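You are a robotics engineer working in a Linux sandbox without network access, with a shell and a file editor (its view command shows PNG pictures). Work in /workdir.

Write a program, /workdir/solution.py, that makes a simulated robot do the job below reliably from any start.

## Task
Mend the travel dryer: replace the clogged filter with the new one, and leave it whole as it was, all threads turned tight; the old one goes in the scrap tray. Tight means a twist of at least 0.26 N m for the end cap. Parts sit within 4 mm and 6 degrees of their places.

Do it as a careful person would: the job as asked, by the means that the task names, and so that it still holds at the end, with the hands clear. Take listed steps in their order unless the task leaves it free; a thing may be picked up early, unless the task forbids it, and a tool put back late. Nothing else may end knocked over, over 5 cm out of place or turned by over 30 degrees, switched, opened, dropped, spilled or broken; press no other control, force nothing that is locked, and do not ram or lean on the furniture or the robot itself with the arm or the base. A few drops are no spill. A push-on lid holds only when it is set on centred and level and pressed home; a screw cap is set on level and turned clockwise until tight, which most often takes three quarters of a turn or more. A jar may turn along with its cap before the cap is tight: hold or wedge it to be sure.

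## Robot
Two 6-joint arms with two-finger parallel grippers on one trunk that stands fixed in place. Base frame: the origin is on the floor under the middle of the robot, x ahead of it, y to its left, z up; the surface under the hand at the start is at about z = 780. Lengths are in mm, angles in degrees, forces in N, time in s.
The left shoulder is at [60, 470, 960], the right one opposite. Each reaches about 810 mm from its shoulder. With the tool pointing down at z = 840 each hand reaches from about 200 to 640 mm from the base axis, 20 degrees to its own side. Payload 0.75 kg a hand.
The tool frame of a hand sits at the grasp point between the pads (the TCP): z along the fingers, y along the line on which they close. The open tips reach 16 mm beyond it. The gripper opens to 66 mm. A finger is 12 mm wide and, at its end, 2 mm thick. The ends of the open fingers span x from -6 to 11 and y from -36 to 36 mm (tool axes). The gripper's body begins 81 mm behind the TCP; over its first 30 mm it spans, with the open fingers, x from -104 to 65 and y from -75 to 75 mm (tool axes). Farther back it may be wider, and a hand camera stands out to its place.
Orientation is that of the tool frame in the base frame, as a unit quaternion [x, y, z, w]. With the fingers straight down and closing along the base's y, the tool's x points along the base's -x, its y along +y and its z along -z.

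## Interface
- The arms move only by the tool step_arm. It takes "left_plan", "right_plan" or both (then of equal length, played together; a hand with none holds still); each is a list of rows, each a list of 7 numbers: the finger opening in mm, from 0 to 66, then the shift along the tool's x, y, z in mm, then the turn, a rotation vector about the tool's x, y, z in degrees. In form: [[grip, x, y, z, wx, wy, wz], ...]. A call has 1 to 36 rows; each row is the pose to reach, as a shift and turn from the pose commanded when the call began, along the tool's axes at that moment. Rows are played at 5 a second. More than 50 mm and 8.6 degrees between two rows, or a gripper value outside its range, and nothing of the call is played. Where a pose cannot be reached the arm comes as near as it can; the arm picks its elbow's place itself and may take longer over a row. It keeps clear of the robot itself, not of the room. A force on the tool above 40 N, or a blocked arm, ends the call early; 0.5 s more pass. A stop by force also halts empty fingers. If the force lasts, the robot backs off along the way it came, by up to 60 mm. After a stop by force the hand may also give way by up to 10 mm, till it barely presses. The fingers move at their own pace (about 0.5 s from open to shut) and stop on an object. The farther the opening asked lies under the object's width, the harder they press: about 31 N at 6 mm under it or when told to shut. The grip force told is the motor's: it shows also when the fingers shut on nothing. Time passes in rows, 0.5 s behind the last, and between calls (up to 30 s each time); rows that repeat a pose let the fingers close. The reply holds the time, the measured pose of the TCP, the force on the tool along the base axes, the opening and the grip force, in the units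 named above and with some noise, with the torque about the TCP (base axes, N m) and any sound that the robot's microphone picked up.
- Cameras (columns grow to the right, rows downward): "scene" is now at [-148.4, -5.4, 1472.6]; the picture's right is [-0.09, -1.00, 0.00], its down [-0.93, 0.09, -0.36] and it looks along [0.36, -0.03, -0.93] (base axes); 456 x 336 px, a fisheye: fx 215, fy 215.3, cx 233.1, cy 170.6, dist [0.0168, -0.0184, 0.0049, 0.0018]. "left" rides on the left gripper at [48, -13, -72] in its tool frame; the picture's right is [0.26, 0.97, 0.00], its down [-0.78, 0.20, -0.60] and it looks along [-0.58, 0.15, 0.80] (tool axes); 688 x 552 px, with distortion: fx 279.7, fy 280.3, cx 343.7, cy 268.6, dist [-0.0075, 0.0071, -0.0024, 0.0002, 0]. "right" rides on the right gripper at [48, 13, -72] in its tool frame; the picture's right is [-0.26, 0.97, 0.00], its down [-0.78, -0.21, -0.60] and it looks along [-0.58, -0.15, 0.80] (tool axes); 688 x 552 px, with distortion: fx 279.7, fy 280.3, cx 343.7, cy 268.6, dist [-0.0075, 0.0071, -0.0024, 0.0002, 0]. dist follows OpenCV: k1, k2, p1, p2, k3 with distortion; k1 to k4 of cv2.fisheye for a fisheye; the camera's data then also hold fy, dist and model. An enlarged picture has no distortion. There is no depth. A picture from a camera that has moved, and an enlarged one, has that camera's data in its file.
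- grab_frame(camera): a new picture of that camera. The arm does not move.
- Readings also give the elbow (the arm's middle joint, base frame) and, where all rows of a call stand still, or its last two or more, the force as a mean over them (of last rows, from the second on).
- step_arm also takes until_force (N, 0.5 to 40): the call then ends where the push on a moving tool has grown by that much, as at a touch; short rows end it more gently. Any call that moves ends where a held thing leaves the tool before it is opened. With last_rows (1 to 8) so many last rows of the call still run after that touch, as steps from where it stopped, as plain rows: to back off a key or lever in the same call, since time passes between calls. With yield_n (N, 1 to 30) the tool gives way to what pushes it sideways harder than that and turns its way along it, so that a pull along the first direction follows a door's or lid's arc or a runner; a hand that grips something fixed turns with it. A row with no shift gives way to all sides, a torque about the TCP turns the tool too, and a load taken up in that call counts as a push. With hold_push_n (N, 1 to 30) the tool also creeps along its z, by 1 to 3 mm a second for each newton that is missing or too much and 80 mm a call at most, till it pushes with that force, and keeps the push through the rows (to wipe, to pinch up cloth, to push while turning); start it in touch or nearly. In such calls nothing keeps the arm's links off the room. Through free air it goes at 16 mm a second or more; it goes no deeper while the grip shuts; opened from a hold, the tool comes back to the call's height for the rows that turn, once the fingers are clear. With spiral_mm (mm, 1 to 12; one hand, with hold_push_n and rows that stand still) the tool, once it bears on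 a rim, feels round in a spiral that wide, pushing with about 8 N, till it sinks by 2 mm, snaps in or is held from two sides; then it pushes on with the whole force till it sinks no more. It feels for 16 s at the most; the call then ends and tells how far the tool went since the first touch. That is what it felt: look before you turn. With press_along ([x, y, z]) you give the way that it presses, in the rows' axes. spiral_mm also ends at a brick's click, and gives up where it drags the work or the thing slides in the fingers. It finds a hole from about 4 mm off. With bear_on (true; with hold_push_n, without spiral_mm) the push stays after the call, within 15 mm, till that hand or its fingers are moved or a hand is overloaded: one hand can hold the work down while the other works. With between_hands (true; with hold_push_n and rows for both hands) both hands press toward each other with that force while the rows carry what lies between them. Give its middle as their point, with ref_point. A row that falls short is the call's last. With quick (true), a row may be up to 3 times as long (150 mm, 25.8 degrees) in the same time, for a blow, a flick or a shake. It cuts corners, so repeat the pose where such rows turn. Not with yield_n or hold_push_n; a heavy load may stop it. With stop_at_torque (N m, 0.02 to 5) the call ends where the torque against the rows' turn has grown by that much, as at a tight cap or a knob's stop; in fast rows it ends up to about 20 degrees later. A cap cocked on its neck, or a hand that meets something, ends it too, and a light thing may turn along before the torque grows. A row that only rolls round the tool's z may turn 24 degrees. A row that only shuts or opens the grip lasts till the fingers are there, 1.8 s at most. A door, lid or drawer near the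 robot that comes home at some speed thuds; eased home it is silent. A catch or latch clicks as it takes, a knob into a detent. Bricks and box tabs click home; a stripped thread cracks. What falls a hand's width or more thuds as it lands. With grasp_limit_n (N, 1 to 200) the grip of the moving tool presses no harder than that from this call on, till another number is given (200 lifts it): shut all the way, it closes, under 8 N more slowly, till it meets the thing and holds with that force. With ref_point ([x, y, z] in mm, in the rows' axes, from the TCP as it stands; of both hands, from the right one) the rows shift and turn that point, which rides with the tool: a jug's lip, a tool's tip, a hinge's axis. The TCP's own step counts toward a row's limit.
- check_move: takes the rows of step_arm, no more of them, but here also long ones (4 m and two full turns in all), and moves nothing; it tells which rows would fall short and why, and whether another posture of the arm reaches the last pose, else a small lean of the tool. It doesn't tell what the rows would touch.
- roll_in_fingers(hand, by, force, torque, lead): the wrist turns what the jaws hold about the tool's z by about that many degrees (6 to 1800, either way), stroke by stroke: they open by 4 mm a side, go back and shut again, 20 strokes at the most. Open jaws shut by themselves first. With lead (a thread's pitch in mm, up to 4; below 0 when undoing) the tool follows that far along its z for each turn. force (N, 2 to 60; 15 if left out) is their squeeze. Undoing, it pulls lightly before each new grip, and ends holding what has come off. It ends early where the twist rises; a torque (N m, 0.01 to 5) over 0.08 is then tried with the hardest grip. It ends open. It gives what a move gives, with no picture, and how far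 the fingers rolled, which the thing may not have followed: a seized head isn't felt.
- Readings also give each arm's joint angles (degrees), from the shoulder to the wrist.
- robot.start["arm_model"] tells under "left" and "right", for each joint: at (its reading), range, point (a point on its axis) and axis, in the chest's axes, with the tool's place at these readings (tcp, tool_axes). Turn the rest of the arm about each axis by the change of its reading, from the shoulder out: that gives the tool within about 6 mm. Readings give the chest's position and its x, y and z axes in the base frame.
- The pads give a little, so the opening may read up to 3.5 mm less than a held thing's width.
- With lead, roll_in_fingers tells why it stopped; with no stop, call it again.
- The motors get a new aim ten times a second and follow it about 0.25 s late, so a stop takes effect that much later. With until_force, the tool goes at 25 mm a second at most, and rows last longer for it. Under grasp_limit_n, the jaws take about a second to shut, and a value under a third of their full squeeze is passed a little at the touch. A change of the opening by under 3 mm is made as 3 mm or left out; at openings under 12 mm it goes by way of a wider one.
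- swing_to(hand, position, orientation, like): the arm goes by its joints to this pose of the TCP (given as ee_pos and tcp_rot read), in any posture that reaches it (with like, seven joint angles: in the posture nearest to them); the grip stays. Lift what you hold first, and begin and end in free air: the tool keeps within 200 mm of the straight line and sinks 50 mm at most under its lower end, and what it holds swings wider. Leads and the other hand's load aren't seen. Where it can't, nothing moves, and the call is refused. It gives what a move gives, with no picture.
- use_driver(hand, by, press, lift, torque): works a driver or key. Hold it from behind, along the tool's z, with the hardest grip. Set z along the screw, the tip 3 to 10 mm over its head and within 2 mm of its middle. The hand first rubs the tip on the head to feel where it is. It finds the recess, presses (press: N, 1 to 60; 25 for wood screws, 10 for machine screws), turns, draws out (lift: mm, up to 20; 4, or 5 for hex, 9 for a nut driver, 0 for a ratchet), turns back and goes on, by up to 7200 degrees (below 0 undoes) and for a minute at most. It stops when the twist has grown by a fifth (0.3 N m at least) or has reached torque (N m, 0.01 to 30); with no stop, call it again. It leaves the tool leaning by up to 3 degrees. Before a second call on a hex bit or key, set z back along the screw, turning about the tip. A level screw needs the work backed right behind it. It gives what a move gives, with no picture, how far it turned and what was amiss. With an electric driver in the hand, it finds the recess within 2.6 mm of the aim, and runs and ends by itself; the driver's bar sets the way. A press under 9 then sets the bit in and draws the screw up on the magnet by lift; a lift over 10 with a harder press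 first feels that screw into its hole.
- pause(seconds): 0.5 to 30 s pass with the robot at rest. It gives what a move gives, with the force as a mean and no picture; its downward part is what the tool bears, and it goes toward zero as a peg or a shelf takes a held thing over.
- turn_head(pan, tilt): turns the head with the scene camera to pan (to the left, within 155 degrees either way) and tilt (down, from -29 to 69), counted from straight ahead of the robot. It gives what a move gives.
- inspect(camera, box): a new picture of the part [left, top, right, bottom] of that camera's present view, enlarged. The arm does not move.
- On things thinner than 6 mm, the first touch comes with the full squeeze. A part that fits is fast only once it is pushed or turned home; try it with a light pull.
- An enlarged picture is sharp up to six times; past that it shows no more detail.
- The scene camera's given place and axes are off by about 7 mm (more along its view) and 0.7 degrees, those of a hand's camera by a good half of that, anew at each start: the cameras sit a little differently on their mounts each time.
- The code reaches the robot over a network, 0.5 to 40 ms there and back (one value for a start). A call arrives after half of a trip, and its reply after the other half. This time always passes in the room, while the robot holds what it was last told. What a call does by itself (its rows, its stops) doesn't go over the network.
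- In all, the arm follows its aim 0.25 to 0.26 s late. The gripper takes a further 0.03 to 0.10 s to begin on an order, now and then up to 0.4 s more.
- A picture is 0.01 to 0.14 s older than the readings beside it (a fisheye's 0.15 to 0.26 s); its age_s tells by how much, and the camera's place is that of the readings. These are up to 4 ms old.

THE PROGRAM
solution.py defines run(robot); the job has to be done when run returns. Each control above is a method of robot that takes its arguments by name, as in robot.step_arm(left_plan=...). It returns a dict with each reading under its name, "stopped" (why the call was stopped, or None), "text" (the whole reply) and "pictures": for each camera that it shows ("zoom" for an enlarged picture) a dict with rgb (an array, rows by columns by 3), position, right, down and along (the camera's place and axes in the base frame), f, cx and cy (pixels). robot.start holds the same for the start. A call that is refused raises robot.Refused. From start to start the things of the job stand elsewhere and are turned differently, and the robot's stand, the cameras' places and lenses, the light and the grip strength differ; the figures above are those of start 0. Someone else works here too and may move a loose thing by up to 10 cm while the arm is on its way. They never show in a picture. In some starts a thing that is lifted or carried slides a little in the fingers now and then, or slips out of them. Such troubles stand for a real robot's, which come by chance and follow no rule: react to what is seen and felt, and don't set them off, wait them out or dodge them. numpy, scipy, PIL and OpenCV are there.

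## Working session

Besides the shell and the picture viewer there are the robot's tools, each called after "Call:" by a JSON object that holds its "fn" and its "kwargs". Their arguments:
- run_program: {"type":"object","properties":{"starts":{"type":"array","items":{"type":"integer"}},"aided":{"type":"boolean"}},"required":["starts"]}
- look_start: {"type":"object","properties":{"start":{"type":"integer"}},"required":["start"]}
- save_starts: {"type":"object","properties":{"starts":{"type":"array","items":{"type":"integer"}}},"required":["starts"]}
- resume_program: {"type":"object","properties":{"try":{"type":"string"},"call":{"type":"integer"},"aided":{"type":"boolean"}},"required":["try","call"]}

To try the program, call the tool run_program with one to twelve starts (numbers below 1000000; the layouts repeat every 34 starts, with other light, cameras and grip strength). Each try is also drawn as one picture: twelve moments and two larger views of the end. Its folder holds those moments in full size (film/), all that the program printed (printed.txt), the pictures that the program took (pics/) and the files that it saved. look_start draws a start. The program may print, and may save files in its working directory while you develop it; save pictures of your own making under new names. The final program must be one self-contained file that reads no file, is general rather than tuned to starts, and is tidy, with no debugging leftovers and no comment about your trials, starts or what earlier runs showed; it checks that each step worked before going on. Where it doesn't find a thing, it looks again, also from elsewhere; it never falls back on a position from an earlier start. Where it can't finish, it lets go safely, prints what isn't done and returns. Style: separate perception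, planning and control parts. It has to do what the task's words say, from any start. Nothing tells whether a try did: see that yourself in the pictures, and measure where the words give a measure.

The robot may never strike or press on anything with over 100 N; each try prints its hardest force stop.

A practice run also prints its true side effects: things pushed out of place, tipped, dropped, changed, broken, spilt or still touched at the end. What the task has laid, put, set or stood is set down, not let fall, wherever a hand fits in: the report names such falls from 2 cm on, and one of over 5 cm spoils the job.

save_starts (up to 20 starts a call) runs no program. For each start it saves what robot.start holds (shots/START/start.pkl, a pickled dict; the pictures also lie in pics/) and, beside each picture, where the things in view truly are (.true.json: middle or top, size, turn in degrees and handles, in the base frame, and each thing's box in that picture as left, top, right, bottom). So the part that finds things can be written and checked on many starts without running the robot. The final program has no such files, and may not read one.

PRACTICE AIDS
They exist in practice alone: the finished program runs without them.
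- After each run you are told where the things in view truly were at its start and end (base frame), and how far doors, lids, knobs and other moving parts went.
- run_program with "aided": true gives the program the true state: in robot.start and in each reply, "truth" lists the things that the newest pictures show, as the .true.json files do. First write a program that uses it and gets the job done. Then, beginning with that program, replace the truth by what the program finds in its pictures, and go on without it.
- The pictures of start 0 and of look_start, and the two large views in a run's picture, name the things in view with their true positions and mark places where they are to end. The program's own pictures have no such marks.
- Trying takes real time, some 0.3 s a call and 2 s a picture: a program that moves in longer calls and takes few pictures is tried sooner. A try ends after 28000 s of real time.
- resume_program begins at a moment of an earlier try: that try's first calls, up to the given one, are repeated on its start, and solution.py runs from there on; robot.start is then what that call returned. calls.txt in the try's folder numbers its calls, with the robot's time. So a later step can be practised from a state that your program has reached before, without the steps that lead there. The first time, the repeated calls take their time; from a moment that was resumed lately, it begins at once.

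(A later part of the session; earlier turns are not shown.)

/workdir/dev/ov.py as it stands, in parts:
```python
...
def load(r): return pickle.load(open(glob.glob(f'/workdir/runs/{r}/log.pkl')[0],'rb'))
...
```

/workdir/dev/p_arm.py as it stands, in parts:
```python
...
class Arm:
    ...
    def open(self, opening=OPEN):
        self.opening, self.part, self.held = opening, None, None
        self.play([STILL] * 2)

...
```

Call:
{"fn": "run_program", "kwargs": {"starts": [1056,1060,1057,1059,1062,1063,1065,1066,1067,1068,1074,1075]}}

```text
start 1056: the program ran to its end; ended at 525 s after 365 calls; force stops 0; side effects: none; picture: runs/045_start1056/film.png
truly, at the start (base frame, mm): dryer stand middle [321.0, 34.0, 838.0], turned -83.0 degrees; cordless travel dryer middle [323.0, 14.0, 872.0], turned -83.0 degrees; new filter middle [316.0, 223.0, 799.0], turned -76.0 degrees; mesh cover middle [316.0, 74.0, 932.0], turned -83.0 degrees; end cap middle [316.0, 74.0, 952.0], turned -83.0 degrees; scrap tray top [319.0, -218.0, 784.0], turned -89.0 degrees; filter board middle [316.0, 223.0, 784.0], turned -76.0 degrees; scrap tray middle [319.0, -218.0, 793.0], turned -89.0 degrees; dryer leaflet middle [669.0, 24.0, 913.0], turned -105.0 degrees
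truly, at the end (base frame, mm): dryer stand middle [321.0, 34.0, 838.0], turned -83.0 degrees; cordless travel dryer middle [323.0, 14.0, 872.0], turned -84.0 degrees; new filter middle [317.0, 74.0, 931.0], turned -91.0 degrees; mesh cover middle [316.0, 74.0, 932.0], turned -84.0 degrees; end cap middle [316.0, 74.0, 952.0], turned -87.0 degrees; clogged filter middle [318.0, -214.0, 795.0], turned -131.0 degrees; scrap tray top [289.0, -213.0, 784.0], turned -88.0 degrees; filter board middle [316.0, 223.0, 784.0], turned -76.0 degrees; scrap tray middle [289.0, -213.0, 793.0], turned -88.0 degrees; tail comb middle [245.0, -570.0, 759.0], turned -82.0 degrees; hairbrush middle [563.0, 486.0, 796.0], turned 9.0 degrees; hairbrush middle [574.0, 340.0, 796.0], turned 1.0 degrees; hair clump middle [635.0, 498.0, 816.0]; hair clump middle [646.0, 342.0, 814.0]
truly, parts that move: sideboard top drawer slides from 0 (shut) to 400 (open) mm: 0 at the start, 0 to 0 on the way, 0 at the end
The dryer is mended.

start 1060: the program ran to its end; ended at 478 s after 341 calls; force stops 0; side effects: none; picture: runs/045_start1060/film.png
truly, at the start (base frame, mm): dryer stand middle [426.0, 126.0, 838.0], turned -107.0 degrees; cordless travel dryer middle [420.0, 106.0, 872.0], turned -107.0 degrees; new filter middle [450.0, 342.0, 799.0], turned -74.0 degrees; mesh cover middle [438.0, 164.0, 932.0], turned -107.0 degrees; end cap middle [438.0, 164.0, 952.0], turned -107.0 degrees; scrap tray top [398.0, -93.0, 784.0], turned -77.0 degrees; filter board middle [450.0, 342.0, 784.0], turned -74.0 degrees; tail comb middle [345.0, -470.0, 759.0], turned -82.0 degrees
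truly, at the end (base frame, mm): dryer stand middle [425.0, 126.0, 838.0], turned -107.0 degrees; cordless travel dryer middle [418.0, 106.0, 872.0], turned -107.0 degrees; mesh cover middle [436.0, 164.0, 932.0], turned -97.0 degrees; end cap middle [436.0, 163.0, 952.0], turned -110.0 degrees; clogged filter middle [396.0, -93.0, 795.0], turned -131.0 degrees; scrap tray top [398.0, -93.0, 784.0], turned -77.0 degrees; tail comb middle [345.0, -470.0, 759.0], turned -82.0 degrees; filter board middle [450.0, 342.0, 784.0], turned -74.0 degrees; scrap tray middle [398.0, -93.0, 793.0], turned -77.0 degrees
truly, parts that move: sideboard top drawer slides from 0 (shut) to 400 (open) mm: 0 at the start, 0 to 0 on the way, 0 at the end; sideboard middle drawer slides from 0 (shut) to 400 (open) mm: 0 at the start, 0 to 0 on the way, 0 at the end; sideboard right door turns from 0 (shut) to 88 (open) degrees: 0 at the start, 0 to 0 on the way, 0 at the end
The dryer is mended.

start 1057: the program ran to its end; ended at 621 s after 436 calls; force stops 0; side effects: none; picture: runs/045_start1057/film.png
truly, at the start (base frame, mm): dryer stand middle [455.0, -83.0, 838.0], turned -77.0 degrees; cordless travel dryer middle [459.0, -103.0, 872.0], turned -77.0 degrees; new filter middle [397.0, 121.0, 799.0], turned -114.0 degrees; mesh cover middle [446.0, -44.0, 932.0], turned -77.0 degrees; end cap middle [446.0, -44.0, 952.0], turned -77.0 degrees; scrap tray top [351.0, -303.0, 784.0], turned -89.0 degrees; filter board middle [397.0, 121.0, 784.0], turned -114.0 degrees; scrap tray middle [351.0, -303.0, 793.0], turned -89.0 degrees; dryer leaflet middle [701.0, -109.0, 913.0], turned -90.0 degrees
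truly, at the end (base frame, mm): dryer stand middle [455.0, -83.0, 838.0], turned -77.0 degrees; cordless travel dryer middle [459.0, -104.0, 872.0], turned -77.0 degrees; mesh cover middle [446.0, -45.0, 932.0], turned -79.0 degrees; end cap middle [446.0, -45.0, 952.0], turned -71.0 degrees; clogged filter middle [351.0, -305.0, 795.0], turned -99.0 degrees; scrap tray top [352.0, -303.0, 784.0], turned -89.0 degrees; scrap tray middle [352.0, -303.0, 793.0], turned -89.0 degrees; filter board middle [397.0, 121.0, 784.0], turned -114.0 degrees; tail comb middle [295.0, -670.0, 759.0], turned -82.0 degrees; hairbrush middle [613.0, 386.0, 796.0], turned 9.0 degrees
truly, parts that move: sideboard top drawer slides from 0 (shut) to 400 (open) mm: 0 at the start, 0 to 0 on the way, 0 at the end; sideboard right door turns from 0 (shut) to 88 (open) degrees: 0 at the start, 0 to 0 on the way, 0 at the end
The dryer is mended.

start 1059: the program ran to its end; ended at 490 s after 348 calls; force stops 0; side effects: none; picture: runs/045_start1059/film.png
truly, at the start (base frame, mm): dryer stand middle [382.0, 134.0, 838.0], turned -77.0 degrees; cordless travel dryer middle [386.0, 114.0, 872.0], turned -77.0 degrees; new filter middle [379.0, 320.0, 799.0], turned -104.0 degrees; mesh cover middle [373.0, 173.0, 932.0], turned -77.0 degrees; end cap middle [373.0, 173.0, 952.0], turned -77.0 degrees; scrap tray top [355.0, -94.0, 784.0], turned -124.0 degrees; filter board middle [379.0, 320.0, 784.0], turned -104.0 degrees; tail comb middle [295.0, -470.0, 759.0], turned -82.0 degrees; dryer leaflet middle [651.0, 133.0, 913.0], turned -86.0 degrees
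truly, at the end (base frame, mm): dryer stand middle [382.0, 134.0, 838.0], turned -77.0 degrees; cordless travel dryer middle [386.0, 114.0, 872.0], turned -78.0 degrees; mesh cover middle [373.0, 174.0, 932.0], turned -77.0 degrees; end cap middle [373.0, 173.0, 952.0], turned -97.0 degrees; clogged filter middle [358.0, -98.0, 795.0], turned -114.0 degrees; scrap tray top [355.0, -94.0, 784.0], turned -124.0 degrees; filter board middle [379.0, 320.0, 784.0], turned -104.0 degrees; tail comb middle [295.0, -470.0, 759.0], turned -82.0 degrees; scrap tray middle [355.0, -94.0, 793.0], turned -124.0 degrees
truly, parts that move: sideboard top drawer slides from 0 (shut) to 400 (open) mm: 0 at the start, 0 to 0 on the way, 0 at the end; sideboard right door turns from 0 (shut) to 88 (open) degrees: 0 at the start, 0 to 0 on the way, 0 at the end; sideboard middle drawer slides from 0 (shut) to 400 (open) mm: 0 at the start, 0 to 0 on the way, 0 at the end
The dryer is mended.

start 1062: the program ran to its end; ended at 499 s after 354 calls; force stops 0; side effects: none; picture: runs/045_start1062/film.png
truly, at the start (base frame, mm): dryer stand middle [414.0, 105.0, 838.0], turned -123.0 degrees; cordless travel dryer middle [403.0, 88.0, 872.0], turned -123.0 degrees; new filter middle [348.0, 291.0, 799.0], turned -68.0 degrees; mesh cover middle [435.0, 139.0, 932.0], turned -123.0 degrees; end cap middle [435.0, 139.0, 952.0], turned -123.0 degrees; scrap tray top [322.0, -95.0, 784.0], turned -96.0 degrees; scrap tray middle [322.0, -95.0, 793.0], turned -96.0 degrees; filter board middle [348.0, 291.0, 784.0], turned -68.0 degrees; dryer leaflet middle [634.0, 19.0, 913.0], turned -95.0 degrees; hairbrush middle [574.0, 390.0, 796.0], turned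 1.0 degrees; hair clump middle [646.0, 392.0, 814.0]
truly, at the end (base frame, mm): dryer stand middle [414.0, 106.0, 838.0], turned -123.0 degrees; cordless travel dryer middle [402.0, 88.0, 872.0], turned -123.0 degrees; mesh cover middle [434.0, 139.0, 932.0], turned -123.0 degrees; end cap middle [435.0, 139.0, 952.0], turned -126.0 degrees; clogged filter middle [323.0, -100.0, 795.0], turned -86.0 degrees; scrap tray top [322.0, -95.0, 784.0], turned -96.0 degrees; filter board middle [348.0, 291.0, 784.0], turned -68.0 degrees; tail comb middle [245.0, -520.0, 759.0], turned -82.0 degrees; hairbrush middle [574.0, 390.0, 796.0], turned 1.0 degrees; scrap tray middle [322.0, -95.0, 793.0], turned -96.0 degrees; hairbrush middle [563.0, 536.0, 796.0], turned 9.0 degrees; hair clump middle [646.0, 392.0, 814.0]; sideboard top drawer middle [392.0, 502.0, 640.0], slid to 0.0 (shut 0.0, open 400.0); hair clump middle [635.0, 548.0, 816.0]
truly, parts that move: sideboard top drawer slides from 0 (shut) to 400 (open) mm: 0 at the start, 0 to 0 on the way, 0 at the end
The dryer is mended.

start 1063: the program ran to its end; ended at 508 s after 357 calls; force stops 0; side effects: none; picture: runs/045_start1063/film.png
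truly, at the start (base frame, mm): dryer stand middle [470.0, 97.0, 838.0], turned -79.0 degrees; cordless travel dryer middle [474.0, 77.0, 872.0], turned -79.0 degrees; new filter middle [457.0, 280.0, 799.0], turned -88.0 degrees; mesh cover middle [463.0, 137.0, 932.0], turned -79.0 degrees; end cap middle [463.0, 137.0, 952.0], turned -79.0 degrees; scrap tray top [451.0, -100.0, 784.0], turned -86.0 degrees; filter board middle [457.0, 280.0, 784.0], turned -88.0 degrees; scrap tray middle [451.0, -100.0, 793.0], turned -86.0 degrees
truly, at the end (base frame, mm): dryer stand middle [470.0, 97.0, 838.0], turned -79.0 degrees; cordless travel dryer middle [474.0, 77.0, 872.0], turned -80.0 degrees; mesh cover middle [463.0, 137.0, 932.0], turned -93.0 degrees; end cap middle [464.0, 136.0, 952.0], turned -85.0 degrees; clogged filter middle [449.0, -104.0, 795.0], turned -66.0 degrees; scrap tray top [451.0, -100.0, 784.0], turned -86.0 degrees; filter board middle [457.0, 280.0, 784.0], turned -88.0 degrees; tail comb middle [395.0, -520.0, 759.0], turned -82.0 degrees; scrap tray middle [451.0, -100.0, 793.0], turned -86.0 degrees
truly, parts that move: sideboard top drawer slides from 0 (shut) to 400 (open) mm: 0 at the start, 0 to 0 on the way, 0 at the end; sideboard middle drawer slides from 0 (shut) to 400 (open) mm: 0 at the start, 0 to 0 on the way, 0 at the end; sideboard right door turns from 0 (shut) to 88 (open) degrees: 0 at the start, 0 to 0 on the way, 0 at the end
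The dryer is mended.

start 1065: the program ran to its end; ended at 523 s after 367 calls; force stops 0; side effects: none; picture: runs/045_start1065/film.png
truly, at the start (base frame, mm): dryer stand middle [336.0, -66.0, 838.0], turned -97.0 degrees; cordless travel dryer middle [333.0, -87.0, 872.0], turned -97.0 degrees; new filter middle [306.0, 132.0, 799.0], turned -105.0 degrees; mesh cover middle [340.0, -27.0, 932.0], turned -97.0 degrees; end cap middle [340.0, -27.0, 952.0], turned -97.0 degrees; scrap tray top [320.0, -295.0, 784.0], turned -91.0 degrees; filter board middle [306.0, 132.0, 784.0], turned -105.0 degrees; scrap tray middle [320.0, -295.0, 793.0], turned -91.0 degrees; dryer leaflet middle [633.0, -95.0, 913.0], turned -73.0 degrees
truly, at the end (base frame, mm): dryer stand middle [336.0, -66.0, 838.0], turned -97.0 degrees; cordless travel dryer middle [333.0, -87.0, 872.0], turned -97.0 degrees; new filter middle [340.0, -27.0, 931.0], turned -88.0 degrees; mesh cover middle [339.0, -27.0, 932.0], turned -97.0 degrees; end cap middle [340.0, -27.0, 952.0], turned -101.0 degrees; clogged filter middle [319.0, -295.0, 795.0], turned -152.0 degrees; scrap tray top [320.0, -295.0, 784.0], turned -91.0 degrees; scrap tray middle [320.0, -295.0, 793.0], turned -91.0 degrees; filter board middle [306.0, 132.0, 784.0], turned -105.0 degrees; hairbrush middle [563.0, 386.0, 796.0], turned 9.0 degrees; hair clump middle [635.0, 398.0, 816.0]; tail comb middle [245.0, -670.0, 759.0], turned -82.0 degrees; hairbrush middle [574.0, 240.0, 796.0], turned 1.0 degrees
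Trouble: the new filter has slipped out.
The dryer is mended.

start 1066: the program ran to its end; ended at 512 s after 355 calls; force stops 0; side effects: none; picture: runs/045_start1066/film.png
truly, at the start (base frame, mm): dryer stand middle [412.0, 166.0, 838.0], turned -109.0 degrees; cordless travel dryer middle [405.0, 146.0, 872.0], turned -109.0 degrees; new filter middle [436.0, 336.0, 799.0], turned -90.0 degrees; mesh cover middle [425.0, 204.0, 932.0], turned -109.0 degrees; end cap middle [425.0, 204.0, 952.0], turned -109.0 degrees; scrap tray top [453.0, -42.0, 784.0], turned -90.0 degrees; filter board middle [436.0, 336.0, 784.0], turned -90.0 degrees; scrap tray middle [453.0, -42.0, 793.0], turned -90.0 degrees; hairbrush middle [674.0, 440.0, 796.0], turned 1.0 degrees; hair clump middle [746.0, 442.0, 814.0]
truly, at the end (base frame, mm): dryer stand middle [412.0, 166.0, 838.0], turned -109.0 degrees; cordless travel dryer middle [405.0, 146.0, 872.0], turned -109.0 degrees; mesh cover middle [425.0, 203.0, 932.0], turned -108.0 degrees; end cap middle [424.0, 203.0, 952.0], turned -112.0 degrees; clogged filter middle [451.0, -44.0, 795.0], turned -94.0 degrees; scrap tray top [453.0, -42.0, 784.0], turned -90.0 degrees; filter board middle [436.0, 336.0, 784.0], turned -90.0 degrees; tail comb middle [345.0, -470.0, 759.0], turned -82.0 degrees
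truly, parts that move: sideboard top drawer slides from 0 (shut) to 400 (open) mm: 0 at the start, 0 to 0 on the way, 0 at the end; sideboard middle drawer slides from 0 (shut) to 400 (open) mm: 0 at the start, 0 to 0 on the way, 0 at the end; sideboard right door turns from 0 (shut) to 88 (open) degrees: 0 at the start, 0 to 0 on the way, 0 at the end
The dryer is mended.

start 1067: the program ran to its end; ended at 556 s after 378 calls; force stops 0; side effects: none; picture: runs/045_start1067/film.png
truly, at the start (base frame, mm): dryer stand middle [362.0, -13.0, 838.0], turned -81.0 degrees; cordless travel dryer middle [365.0, -33.0, 872.0], turned -81.0 degrees; new filter middle [323.0, 192.0, 799.0], turned -93.0 degrees; mesh cover middle [356.0, 26.0, 932.0], turned -81.0 degrees; end cap middle [356.0, 26.0, 952.0], turned -81.0 degrees; scrap tray top [311.0, -232.0, 784.0], turned -120.0 degrees; filter board middle [323.0, 192.0, 784.0], turned -93.0 degrees; scrap tray middle [311.0, -232.0, 793.0], turned -120.0 degrees; dryer leaflet middle [619.0, -33.0, 913.0], turned -69.0 degrees
truly, at the end (base frame, mm): dryer stand middle [362.0, -13.0, 838.0], turned -81.0 degrees; cordless travel dryer middle [358.0, -27.0, 889.0], turned -88.0 degrees; new filter middle [357.0, 39.0, 942.0], turned -96.0 degrees; mesh cover middle [356.0, 40.0, 943.0], turned -131.0 degrees; end cap middle [357.0, 41.0, 963.0], turned -92.0 degrees; clogged filter middle [313.0, -236.0, 795.0], turned -127.0 degrees; scrap tray top [311.0, -232.0, 784.0], turned -120.0 degrees; scrap tray middle [311.0, -232.0, 793.0], turned -120.0 degrees; filter board middle [323.0, 192.0, 784.0], turned -93.0 degrees; tail comb middle [245.0, -620.0, 759.0], turned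 -82.0 degrees; hairbrush middle [563.0, 436.0, 796.0], turned 9.0 degrees; hair clump middle [635.0, 448.0, 816.0]; hairbrush middle [574.0, 290.0, 796.0], turned 1.0 degrees; hair clump middle [646.0, 292.0, 814.0]
truly, parts that move: sideboard top drawer slides from 0 (shut) to 400 (open) mm: 0 at the start, 0 to 0 on the way, 0 at the end
Trouble: the mesh cover isn't where it was.
The dryer is mended.

start 1068: the program ran to its end; ended at 528 s after 360 calls; force stops 0; side effects: none; picture: runs/045_start1068/film.png
truly, at the start (base frame, mm): dryer stand middle [401.0, 8.0, 838.0], turned -59.0 degrees; cordless travel dryer middle [412.0, -9.0, 872.0], turned -59.0 degrees; new filter middle [344.0, 181.0, 799.0], turned -94.0 degrees; mesh cover middle [380.0, 42.0, 932.0], turned -59.0 degrees; end cap middle [380.0, 42.0, 952.0], turned -59.0 degrees; scrap tray top [372.0, -239.0, 784.0], turned -99.0 degrees; filter board middle [344.0, 181.0, 784.0], turned -94.0 degrees; scrap tray middle [372.0, -239.0, 793.0], turned -99.0 degrees
truly, at the end (base frame, mm): dryer stand middle [401.0, 8.0, 838.0], turned -59.0 degrees; cordless travel dryer middle [435.0, 9.0, 870.0], turned -31.0 degrees; new filter middle [386.0, 37.0, 932.0], turned -89.0 degrees; mesh cover middle [386.0, 37.0, 933.0], turned -26.0 degrees; end cap middle [386.0, 37.0, 953.0], turned -33.0 degrees; clogged filter middle [373.0, -238.0, 795.0], turned -91.0 degrees; scrap tray top [372.0, -239.0, 784.0], turned -99.0 degrees; scrap tray middle [372.0, -239.0, 793.0], turned -99.0 degrees; filter board middle [344.0, 181.0, 784.0], turned -94.0 degrees; tail comb middle [295.0, -620.0, 759.0], turned -82.0 degrees; hairbrush middle [613.0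, 436.0, 796.0], turned 9.0 degrees; sideboard top drawer middle [442.0, 402.0, 640.0], slid to 0.0 (shut 0.0, open 400.0)
truly, parts that move: sideboard top drawer slides from 0 (shut) to 400 (open) mm: 0 at the start, 0 to 0 on the way, 0 at the end; sideboard right door turns from 0 (shut) to 88 (open) degrees: 0 at the start, 0 to 0 on the way, 0 at the end
The dryer is mended.

start 1074: the program ran to its end; ended at 522 s after 351 calls; force stops 0; side effects: none; picture: runs/045_start1074/film.png
truly, at the start (base frame, mm): dryer stand middle [359.0, -56.0, 838.0], turned -82.0 degrees; cordless travel dryer middle [362.0, -76.0, 872.0], turned -82.0 degrees; new filter middle [298.0, 128.0, 799.0], turned -66.0 degrees; mesh cover middle [354.0, -16.0, 932.0], turned -82.0 degrees; end cap middle [354.0, -16.0, 952.0], turned -82.0 degrees; scrap tray top [322.0, -286.0, 784.0], turned -123.0 degrees; filter board middle [298.0, 128.0, 784.0], turned -66.0 degrees; scrap tray middle [322.0, -286.0, 793.0], turned -123.0 degrees
truly, at the end (base frame, mm): dryer stand middle [359.0, -56.0, 838.0], turned -82.0 degrees; cordless travel dryer middle [362.0, -77.0, 872.0], turned -83.0 degrees; new filter middle [355.0, -18.0, 931.0], turned -73.0 degrees; mesh cover middle [355.0, -18.0, 932.0], turned -84.0 degrees; end cap middle [355.0, -17.0, 952.0], turned -136.0 degrees; clogged filter middle [323.0, -289.0, 795.0], turned -133.0 degrees; scrap tray top [322.0, -286.0, 784.0], turned -123.0 degrees; scrap tray middle [322.0, -286.0, 793.0], turned -123.0 degrees; filter board middle [298.0, 128.0, 784.0], turned -66.0 degrees; hairbrush middle [563.0, 386.0, 796.0], turned 9.0 degrees; hair clump middle [635.0, 398.0,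 816.0]; tail comb middle [245.0, -670.0, 759.0], turned -82.0 degrees; hairbrush middle [574.0, 240.0, 796.0], turned 1.0 degrees
The dryer is mended.

start 1075: the program ran to its end; ended at 516 s after 363 calls; force stops 0; side effects: none; picture: runs/045_start1075/film.png
truly, at the start (base frame, mm): dryer stand middle [356.0, -51.0, 838.0], turned -63.0 degrees; cordless travel dryer middle [365.0, -70.0, 872.0], turned -63.0 degrees; new filter middle [303.0, 134.0, 799.0], turned -92.0 degrees; mesh cover middle [338.0, -16.0, 932.0], turned -63.0 degrees; end cap middle [338.0, -16.0, 952.0], turned -63.0 degrees; scrap tray top [317.0, -269.0, 784.0], turned -66.0 degrees; scrap tray middle [317.0, -269.0, 793.0], turned -66.0 degrees; filter board middle [303.0, 134.0, 784.0], turned -92.0 degrees; dryer leaflet middle [643.0, -122.0, 913.0], turned -96.0 degrees
truly, at the end (base frame, mm): dryer stand middle [356.0, -51.0, 838.0], turned -63.0 degrees; cordless travel dryer middle [365.0, -70.0, 872.0], turned -64.0 degrees; new filter middle [338.0, -17.0, 931.0], turned -83.0 degrees; mesh cover middle [337.0, -17.0, 932.0], turned -64.0 degrees; end cap middle [339.0, -16.0, 952.0], turned -66.0 degrees; clogged filter middle [309.0, -273.0, 795.0], turned -83.0 degrees; scrap tray top [317.0, -269.0, 784.0], turned -66.0 degrees; scrap tray middle [317.0, -269.0, 793.0], turned -66.0 degrees; filter board middle [303.0, 135.0, 784.0], turned -92.0 degrees; hairbrush middle [563.0, 386.0, 796.0], turned 9.0 degrees; hair clump middle [635.0, 398.0, 816.0]; tail comb middle [245.0, -670.0, 759.0], turned -82.0 degrees; hairbrush middle [574.0, 240.0, 796.0], turned 1.0 degrees
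The dryer is mended.
```

```bash
cd /workdir; for s in 1067 1068; do ls runs/045_start$s/pics | grep png | sed 's/.png//;s/_zoom//' | tr '\n' ' '; echo; done; cat > dev/pm.py <<'E'
"""pm.py RUN cols W names...: montage of a run's saved pictures"""
import sys,glob
from PIL import Image, ImageDraw
d,cols,W=sys.argv[1],int(sys.argv[2]),int(sys.argv[3]);n=sys.argv[4:];H=int(W*.8)
m=Image.new('RGB',(W*cols,H*((len(n)+cols-1)//cols)))
for i,k in enumerate(n):
    if ':' in k: d,k=k.split(':')
    a=Image.open(glob.glob(f'/workdir/runs/{d}/pics/{int(k):03d}_*.png')[0]).convert('RGB').resize((W,H)).point(lambda v:int(255*(v/255)**0.65)); ImageDraw.Draw(a).text((4,4),k,fill=(255,255,0)); m.paste(a,(i%cols*W,i//cols*H))
m.save('/tmp/v.png')
E
python3 - <<'E'
from PIL import Image
a=Image.open('/workdir/runs/045_start1067/film.png').crop((0,0,1280,600));b=Image.open('/workdir/runs/045_start1068/film.png').crop((0,0,1280,600))
m=Image.new('RGB',(1280,1200));m.paste(a,(0,0));m.paste(b,(0,600));m.save('/tmp/v.png')
E
```

```text
000_left 000_right 000_scene 010_scene 011 012 013 014_left 015_right 019 025 030 036 045 060 067 071 076 080 085 093 098 105 128 132 140 147 151 161 182 185 186_right 194 200 204 210 219 223 229 243 246 249 253 260 265_scene 266 267 268 271 275 279 286 295 300 307 324 328 331 335 341 350 354 360 367 371 377 382 388 402 414 417 
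000_left 000_right 000_scene 009_scene 010 011 012 013_left 014_right 018 024 030 037 046 056 063 067 072 076 081 089 094 103 128 131 140 147 151 161 182 185 186_right 194 200 204 210 220 224 230 244 248 255 259 266 275 280 283 296 300 307 311 317 335 339 343 348 353 366 372 378 383 394 398 
```

View /tmp/v.png

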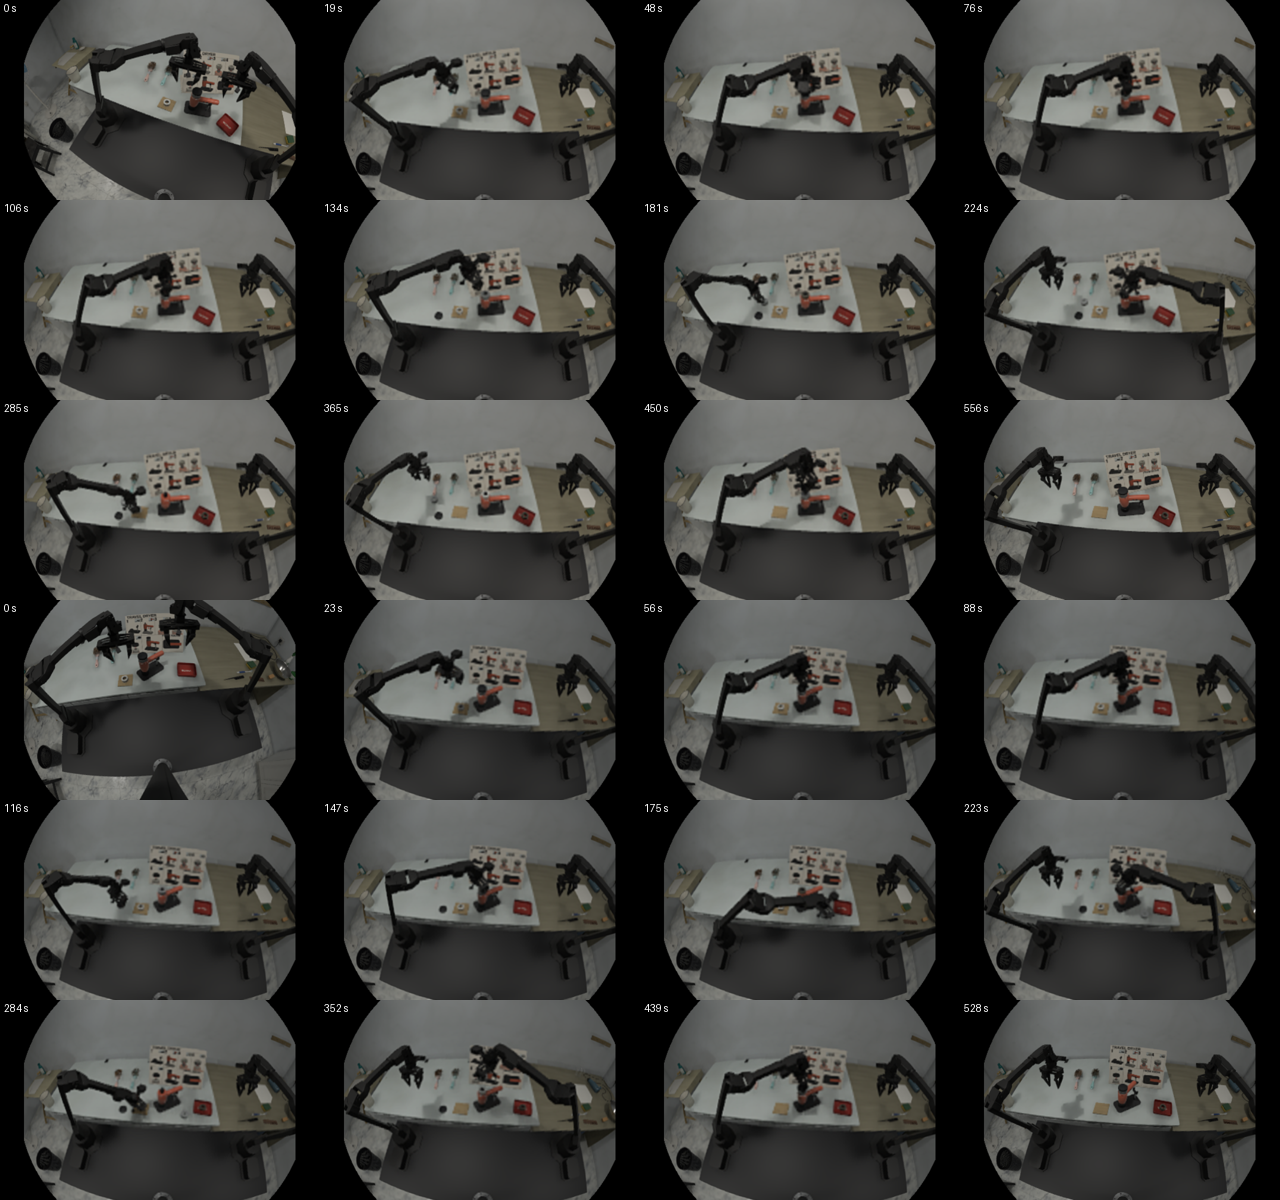

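```bash
cd /workdir; python3 dev/pm.py 045_start1067 5 320 360 367 371 377 382 388 402 414 417 354 045_start1068:339 343 348 353 366 372 378 383 394 398; for s in 1067 1068; do tail -62 runs/045_start$s/calls.txt | awk '{printf "%s:%.1f%s ", $1, $2-p, ($4=="inspect"?"i":""); p=$2}'; echo; done; for s in 1067 1068; do for f in $(ls runs/045_start$s/pics/*.json | tail -9); do python3 -c "
import json,sys;j=json.load(open('$f'));print('$f'[-13:-10],j['position'],end='; ')"; done; echo; done
```

```text
317:450.4 318:1.0 319:0.9 320:0.9 321:0.1i 322:1.4 323:0.9 324:1.0 325:0.9 326:1.1 327:1.1 328:0.0i 329:3.7 330:1.9 331:3.4 332:0.0i 333:1.5 334:7.7 335:1.1 336:4.0 337:0.0i 338:1.5 339:7.7 340:1.1 341:4.0 342:0.0i 343:1.5 344:7.7 345:1.4 346:3.9 347:0.0i 348:1.1 349:0.9 350:0.9 351:1.0 352:0.9 353:0.9 354:1.0 355:0.9 356:0.9 357:1.3 358:2.5 359:1.5 360:1.6 361:0.0i 362:1.5 363:0.9 364:0.9 365:1.0 366:0.9 367:1.1 368:1.0 369:0.9 370:1.1 371:1.0 372:0.0i 373:6.5 374:1.0 375:0.0i 376:6.9 377:2.9 378:0.9 
299:419.0 300:2.7 301:0.9 302:0.0i 303:1.5 304:1.0 305:0.9 306:0.0i 307:1.5 308:0.9 309:0.9 310:1.3 311:0.0i 312:3.8 313:1.1 314:3.3 315:0.0i 316:1.1 317:0.9 318:1.0 319:0.9 320:0.9 321:0.9 322:0.9 323:0.9 324:1.6 325:7.7 326:1.1 327:3.9 328:0.0i 329:1.9 330:7.8 331:1.1 332:3.9 333:0.0i 334:1.8 335:7.7 336:0.9 337:3.9 338:0.0i 339:2.0 340:2.2 341:1.1 342:1.7 343:0.1i 344:1.5 345:0.9 346:0.9 347:0.9 348:1.1 349:1.1 350:1.0 351:0.9 352:1.1 353:0.9 354:0.0i 355:8.0 356:0.9 357:0.1i 358:8.0 359:3.1 360:1.0 
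360 [317.1, 62.1, 1060.2]; 367 [317.9, 62.0, 1041.6]; 371 [376.4, -16.8, 1039.5]; 377 [375.3, -18.3, 1037.4]; 382 [374.7, -17.8, 1035.2]; 388 [373.8, -18.4, 1032.8]; 402 [313.6, 52.0, 1032.5]; 414 [290.9, 100.9, 1095.1]; 417 [291.8, 125.4, 1102.0]; 
343 [339.1, 71.7, 1060.8]; 348 [339.6, 74.2, 1042.1]; 353 [401.5, -0.6, 1038.2]; 366 [402.5, -3.3, 1035.6]; 372 [402.2, -3.6, 1034.2]; 378 [401.8, -4.4, 1032.4]; 383 [336.4, 64.9, 1032.3]; 394 [310.6, 113.0, 1094.5]; 398 [321.0, 100.4, 1103.6]; 
```

View /tmp/v.png

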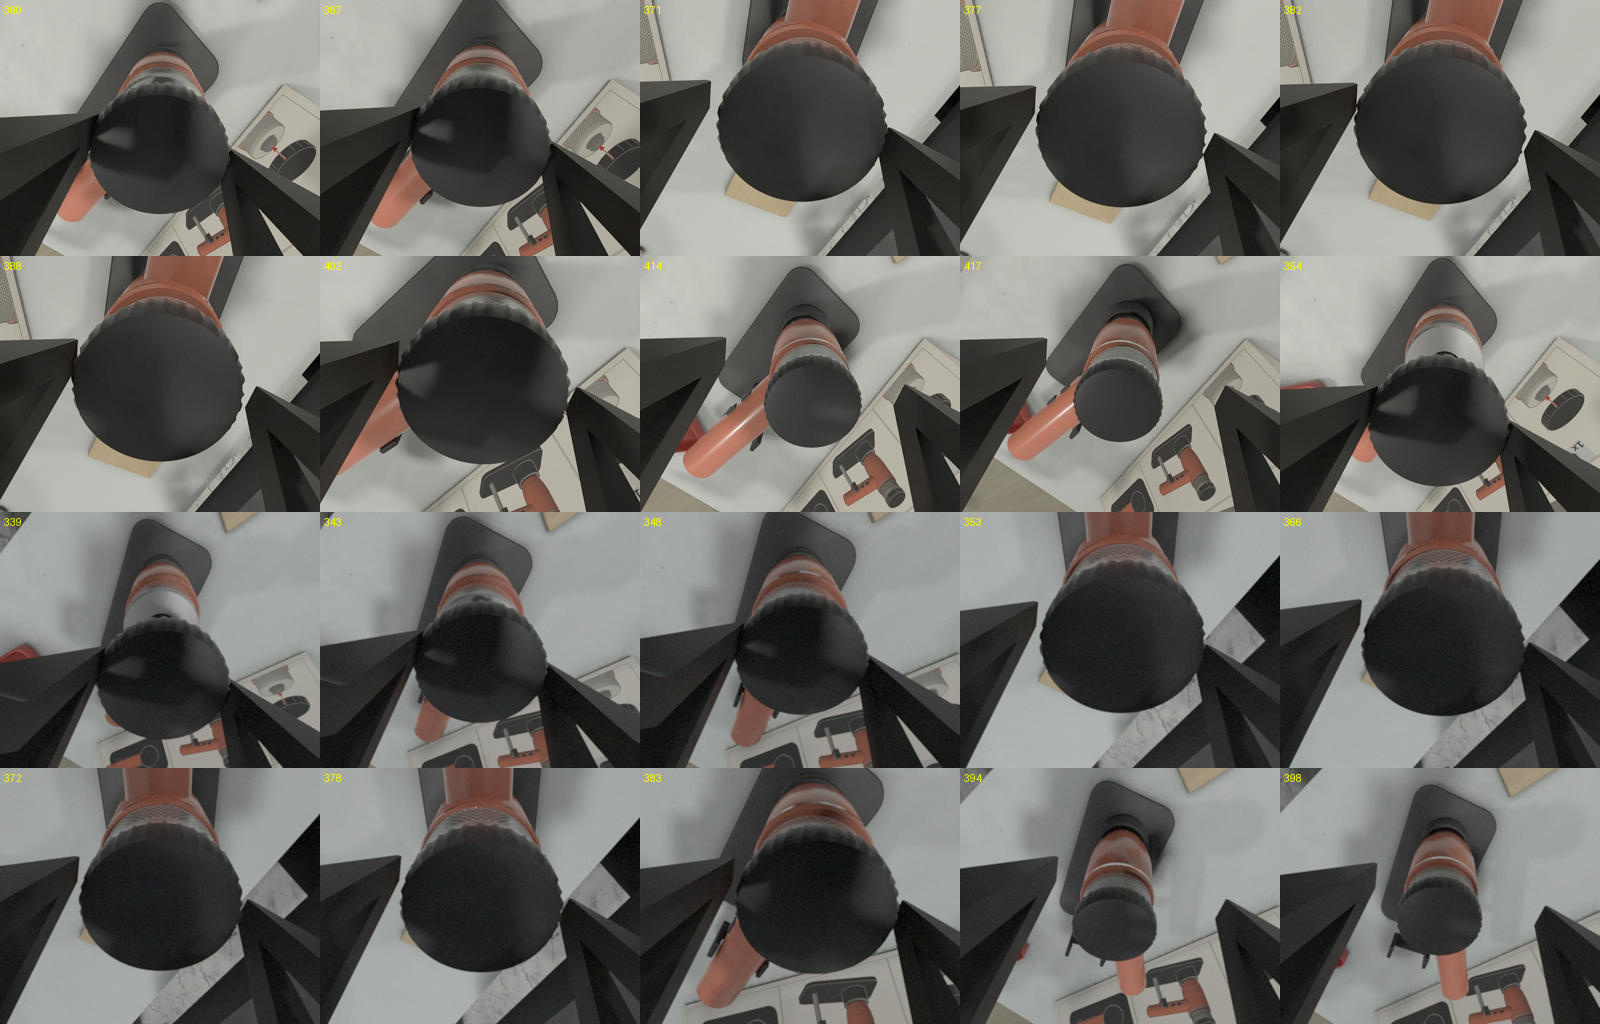

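```bash
cd /workdir; cat > solution.py <<'E'
def run(robot):
    s = robot.start
    print({k: v for k, v in s.items() if k.startswith('left_') and 'joint' not in k and 'elbow' not in k}, s.get('stopped'), s['time_s'])
    print([l for l in s['text'].split('\n') if not l.startswith(('left_', 'right_', 'chest', 'head', 'time_s'))])
    r = robot.grab_frame(camera='scene')
    print([(t['name'], t['centre'], t['yaw'], t.get('tilt')) for t in r['truth'] if 'dryer' in t['name'] and 'leaf' not in t['name'] or 'cap' in t['name']])
    r = robot.pause(seconds=0.5)
    print(r['left_ee_pos'], r['left_grip_width'], r['left_grip_force'])
E
```

```text
(no output)
```

Call:
{"fn": "resume_program", "kwargs": {"try": "045_start1068", "call": 350, "aided": true}}

```text
start 1068: the program ran to its end; ended at 505 s after 2 calls; force stops 0; side effects: none; picture: runs/046_start1068/film.png
truly, at the start (base frame, mm): dryer stand middle [401.0, 8.0, 838.0], turned -59.0 degrees; cordless travel dryer middle [412.0, -9.0, 872.0], turned -59.0 degrees; new filter middle [344.0, 181.0, 799.0], turned -94.0 degrees; mesh cover middle [380.0, 42.0, 932.0], turned -59.0 degrees; end cap middle [380.0, 42.0, 952.0], turned -59.0 degrees; scrap tray top [372.0, -239.0, 784.0], turned -99.0 degrees; filter board middle [344.0, 181.0, 784.0], turned -94.0 degrees; scrap tray middle [372.0, -239.0, 793.0], turned -99.0 degrees
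truly, at the end (base frame, mm): dryer stand middle [401.0, 8.0, 838.0], turned -59.0 degrees; cordless travel dryer middle [435.0, 9.0, 870.0], turned -31.0 degrees; new filter middle [386.0, 37.0, 932.0], turned -89.0 degrees; mesh cover middle [386.0, 37.0, 933.0], turned -26.0 degrees; end cap middle [386.0, 37.0, 953.0], turned -33.0 degrees; clogged filter middle [373.0, -238.0, 795.0], turned -91.0 degrees; scrap tray top [372.0, -239.0, 784.0], turned -99.0 degrees; filter board middle [344.0, 181.0, 784.0], turned -94.0 degrees; scrap tray middle [372.0, -239.0, 793.0], turned -99.0 degrees; dryer leaflet middle [666.0, -53.0, 913.0], turned -94.0 degrees; tail comb middle [295.0, -620.0, 759.0], turned -82.0 degrees; hairbrush middle [624.0, 290.0, 796.0], turned 1.0 degrees
truly, parts that move: sideboard top drawer slides from 0 (shut) to 400 (open) mm: 0 at the start, 0 to 0 on the way, 0 at the end; sideboard middle drawer slides from 0 (shut) to 400 (open) mm: 0 at the start, 0 to 0 on the way, 0 at the end; sideboard right door turns from 0 (shut) to 88 (open) degrees: 0 at the start, 0 to 0 on the way, 0 at the end
{'left_ee_pos': [380.4, 41.9, 1015.3], 'left_tcp_rot': [0.4, 0.916, -0.015, 0.027], 'left_wrist_force': [6.2, -7.3, 1.7], 'left_moment': [0.05, 0.02, 0.01], 'left_grip_width': 65.8, 'left_grip_force': 0.1} None 504.1
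["left joints allow a turn about the tool's z of: [180.0, -160.0]"]
[('dryer stand', [401.0, 8.0, 838.0], -59.0, 0), ('cordless travel dryer', [435.0, 9.0, 870.0], -31.0, 3), ('end cap', [386.0, 37.0, 953.0], -33.0, 3)]
[380.4, 42.0, 1015.4] 65.8 0.2
```

Call:
{"fn": "resume_program", "kwargs": {"try": "045_start1068", "call": 351, "aided": true}}

```text
start 1068: the program ran to its end; ended at 506 s after 2 calls; force stops 0; side effects: none; picture: runs/047_start1068/film.png
truly, at the start (base frame, mm): dryer stand middle [401.0, 8.0, 838.0], turned -59.0 degrees; cordless travel dryer middle [412.0, -9.0, 872.0], turned -59.0 degrees; new filter middle [344.0, 181.0, 799.0], turned -94.0 degrees; mesh cover middle [380.0, 42.0, 932.0], turned -59.0 degrees; end cap middle [380.0, 42.0, 952.0], turned -59.0 degrees; scrap tray top [372.0, -239.0, 784.0], turned -99.0 degrees; filter board middle [344.0, 181.0, 784.0], turned -94.0 degrees; scrap tray middle [372.0, -239.0, 793.0], turned -99.0 degrees
truly, at the end (base frame, mm): dryer stand middle [401.0, 8.0, 838.0], turned -59.0 degrees; cordless travel dryer middle [435.0, 9.0, 870.0], turned -31.0 degrees; mesh cover middle [386.0, 37.0, 933.0], turned -26.0 degrees; end cap middle [386.0, 37.0, 953.0], turned -33.0 degrees; clogged filter middle [373.0, -238.0, 795.0], turned -91.0 degrees; scrap tray top [372.0, -239.0, 784.0], turned -99.0 degrees; filter board middle [344.0, 181.0, 784.0], turned -94.0 degrees; scrap tray middle [372.0, -239.0, 793.0], turned -99.0 degrees; dryer leaflet middle [666.0, -53.0, 913.0], turned -94.0 degrees; tail comb middle [295.0, -620.0, 759.0], turned -82.0 degrees; hairbrush middle [624.0, 290.0, 796.0], turned 1.0 degrees
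{'left_ee_pos': [380.3, 41.8, 1034.9], 'left_tcp_rot': [0.399, 0.915, -0.026, 0.048], 'left_wrist_force': [1.2, -0.4, -2.0], 'left_moment': [-0.01, 0.02, 0.01], 'left_grip_width': 65.8, 'left_grip_force': 0.1} None 505.0
["left joints allow a turn about the tool's z of: [180.0, -160.0]"]
[('dryer stand', [401.0, 8.0, 838.0], -59.0, 0), ('cordless travel dryer', [435.0, 9.0, 870.0], -31.0, 3), ('end cap', [386.0, 37.0, 953.0], -33.0, 3)]
[380.3, 41.7, 1035.3] 65.8 0.2
```

Call:
{"fn": "resume_program", "kwargs": {"try": "045_start1068", "call": 349, "aided": true}}

```text
start 1068: the program ran to its end; ended at 504 s after 2 calls; force stops 0; side effects: none; picture: runs/048_start1068/film.png
truly, at the start (base frame, mm): dryer stand middle [401.0, 8.0, 838.0], turned -59.0 degrees; cordless travel dryer middle [412.0, -9.0, 872.0], turned -59.0 degrees; new filter middle [344.0, 181.0, 799.0], turned -94.0 degrees; mesh cover middle [380.0, 42.0, 932.0], turned -59.0 degrees; end cap middle [380.0, 42.0, 952.0], turned -59.0 degrees; scrap tray top [372.0, -239.0, 784.0], turned -99.0 degrees; filter board middle [344.0, 181.0, 784.0], turned -94.0 degrees; scrap tray middle [372.0, -239.0, 793.0], turned -99.0 degrees
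truly, at the end (base frame, mm): dryer stand middle [401.0, 8.0, 838.0], turned -59.0 degrees; cordless travel dryer middle [435.0, 9.0, 870.0], turned -31.0 degrees; new filter middle [386.0, 37.0, 932.0], turned -89.0 degrees; mesh cover middle [386.0, 37.0, 933.0], turned -26.0 degrees; end cap middle [386.0, 37.0, 953.0], turned -33.0 degrees; clogged filter middle [373.0, -238.0, 795.0], turned -91.0 degrees; scrap tray top [372.0, -239.0, 784.0], turned -99.0 degrees; filter board middle [344.0, 181.0, 784.0], turned -94.0 degrees; dryer leaflet middle [666.0, -53.0, 913.0], turned -94.0 degrees; scrap tray middle [372.0, -239.0, 793.0], turned -99.0 degrees; tail comb middle [295.0, -620.0, 759.0], turned -82.0 degrees; hairbrush middle [624.0, 290.0, 796.0], turned 1.0 degrees; hair clump middle [696.0, 292.0, 814.0]
truly, parts that move: sideboard top drawer slides from 0 (shut) to 400 (open) mm: 0 at the start, 0 to 0 on the way, 0 at the end; sideboard middle drawer slides from 0 (shut) to 400 (open) mm: 0 at the start, 0 to 0 on the way, 0 at the end; sideboard right door turns from 0 (shut) to 88 (open) degrees: 0 at the start, 0 to 0 on the way, 0 at the end
{'left_ee_pos': [379.5, 42.0, 997.2], 'left_tcp_rot': [0.404, 0.915, -0.003, 0.007], 'left_wrist_force': [0.8, -0.1, -2.5], 'left_moment': [-0.1, -0.04, 0.01], 'left_grip_width': 65.8, 'left_grip_force': 0.1} None 503.1
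["left joints allow a turn about the tool's z of: [180.0, -170.0]"]
[('dryer stand', [401.0, 8.0, 838.0], -59.0, 0), ('cordless travel dryer', [431.0, 11.0, 872.0], -32.0, 1), ('end cap', [379.0, 41.0, 952.0], -33.0, 1)]
[380.0, 42.2, 998.5] 65.8 0.1
```

Call:
{"fn": "resume_program", "kwargs": {"try": "045_start1067", "call": 368, "aided": true}}

```text
start 1067: the program ran to its end; ended at 536 s after 2 calls; force stops 0; side effects: none; picture: runs/049_start1067/film.png
truly, at the start (base frame, mm): dryer stand middle [362.0, -13.0, 838.0], turned -81.0 degrees; cordless travel dryer middle [365.0, -33.0, 872.0], turned -81.0 degrees; new filter middle [323.0, 192.0, 799.0], turned -93.0 degrees; mesh cover middle [356.0, 26.0, 932.0], turned -81.0 degrees; end cap middle [356.0, 26.0, 952.0], turned -81.0 degrees; scrap tray top [311.0, -232.0, 784.0], turned -120.0 degrees; filter board middle [323.0, 192.0, 784.0], turned -93.0 degrees; scrap tray middle [311.0, -232.0, 793.0], turned -120.0 degrees; dryer leaflet middle [619.0, -33.0, 913.0], turned -69.0 degrees
truly, at the end (base frame, mm): dryer stand middle [362.0, -13.0, 838.0], turned -81.0 degrees; cordless travel dryer middle [358.0, -27.0, 889.0], turned -88.0 degrees; new filter middle [357.0, 39.0, 942.0], turned -96.0 degrees; mesh cover middle [356.0, 40.0, 943.0], turned -131.0 degrees; end cap middle [357.0, 41.0, 963.0], turned -92.0 degrees; clogged filter middle [313.0, -236.0, 795.0], turned -127.0 degrees; scrap tray top [311.0, -232.0, 784.0], turned -120.0 degrees; filter board middle [323.0, 192.0, 784.0], turned -93.0 degrees; dryer leaflet middle [619.0, -33.0, 913.0], turned -69.0 degrees; scrap tray middle [311.0, -232.0, 793.0], turned -120.0 degrees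; tail comb middle [245.0, -620.0, 759.0], turned -82.0 degrees; hairbrush middle [574.0, 290.0, 796.0], turned 1.0 degrees; hair clump middle [646.0, 292.0, 814.0]
truly, parts that move: sideboard top drawer slides from 0 (shut) to 400 (open) mm: 0 at the start, 0 to 0 on the way, 0 at the end; sideboard right door turns from 0 (shut) to 88 (open) degrees: 0 at the start, 0 to 0 on the way, 0 at the end
{'left_ee_pos': [357.5, 29.8, 1021.7], 'left_tcp_rot': [0.41, 0.912, -0.003, 0.006], 'left_wrist_force': [1.8, -0.9, -1.2], 'left_moment': [-0.06, -0.02, -0.01], 'left_grip_width': 66.0, 'left_grip_force': 0.0} None 534.5
["left joints allow a turn about the tool's z of: [180.0, -160.0]"]
[('dryer stand', [362.0, -13.0, 838.0], -81.0, 0), ('cordless travel dryer', [358.0, -27.0, 889.0], -88.0, 6), ('end cap', [357.0, 41.0, 963.0], -92.0, 6)]
[357.5, 29.8, 1022.1] 66.0 0.0
```

Call:
{"fn": "resume_program", "kwargs": {"try": "045_start1068", "call": 348, "aided": true}}

```text
start 1068: the program ran to its end; ended at 503 s after 2 calls; force stops 0; side effects: td cap is still touched; picture: runs/050_start1068/film.png
truly, at the start (base frame, mm): dryer stand middle [401.0, 8.0, 838.0], turned -59.0 degrees; cordless travel dryer middle [412.0, -9.0, 872.0], turned -59.0 degrees; new filter middle [344.0, 181.0, 799.0], turned -94.0 degrees; mesh cover middle [380.0, 42.0, 932.0], turned -59.0 degrees; end cap middle [380.0, 42.0, 952.0], turned -59.0 degrees; scrap tray top [372.0, -239.0, 784.0], turned -99.0 degrees; filter board middle [344.0, 181.0, 784.0], turned -94.0 degrees; scrap tray middle [372.0, -239.0, 793.0], turned -99.0 degrees
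truly, at the end (base frame, mm): dryer stand middle [401.0, 8.0, 838.0], turned -59.0 degrees; cordless travel dryer middle [412.0, -9.0, 872.0], turned -60.0 degrees; new filter middle [384.0, 43.0, 931.0], turned -117.0 degrees; mesh cover middle [384.0, 42.0, 933.0], turned -54.0 degrees; end cap middle [384.0, 43.0, 952.0], turned -61.0 degrees; clogged filter middle [373.0, -238.0, 795.0], turned -91.0 degrees; scrap tray top [372.0, -239.0, 784.0], turned -99.0 degrees; filter board middle [344.0, 181.0, 784.0], turned -94.0 degrees; dryer leaflet middle [666.0, -53.0, 913.0], turned -94.0 degrees; scrap tray middle [372.0, -239.0, 793.0], turned -99.0 degrees; tail comb middle [295.0, -620.0, 759.0], turned -82.0 degrees; hairbrush middle [624.0, 290.0, 796.0], turned 1.0 degrees; hair clump middle [696.0, 292.0, 814.0]
truly, parts that move: sideboard top drawer slides from 0 (shut) to 400 (open) mm: 0 at the start, 0 to 0 on the way, 0 at the end; sideboard middle drawer slides from 0 (shut) to 400 (open) mm: 0 at the start, 0 to 0 on the way, 0 at the end; sideboard right door turns from 0 (shut) to 88 (open) degrees: 0 at the start, 0 to 0 on the way, 0 at the end
{'left_ee_pos': [379.2, 40.8, 960.2], 'left_tcp_rot': [0.401, 0.916, 0.002, -0.003], 'left_wrist_force': [-2.9, 3.8, -4.3], 'left_mean force': [-3.47, 3.31, -3.74], 'left_moment': [-0.18, 0.04, 0.04], 'left_grip_width': 65.8, 'left_grip_force': 0.1} None 502.0
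["left joints allow a turn about the tool's z of: [180.0, -170.0]"]
[('dryer stand', [401.0, 8.0, 838.0], -59.0, 0), ('cordless travel dryer', [412.0, -9.0, 872.0], -60.0, 1), ('end cap', [384.0, 43.0, 952.0], -61.0, 1)]
[379.2, 40.8, 960.2] 65.8 0.1
```

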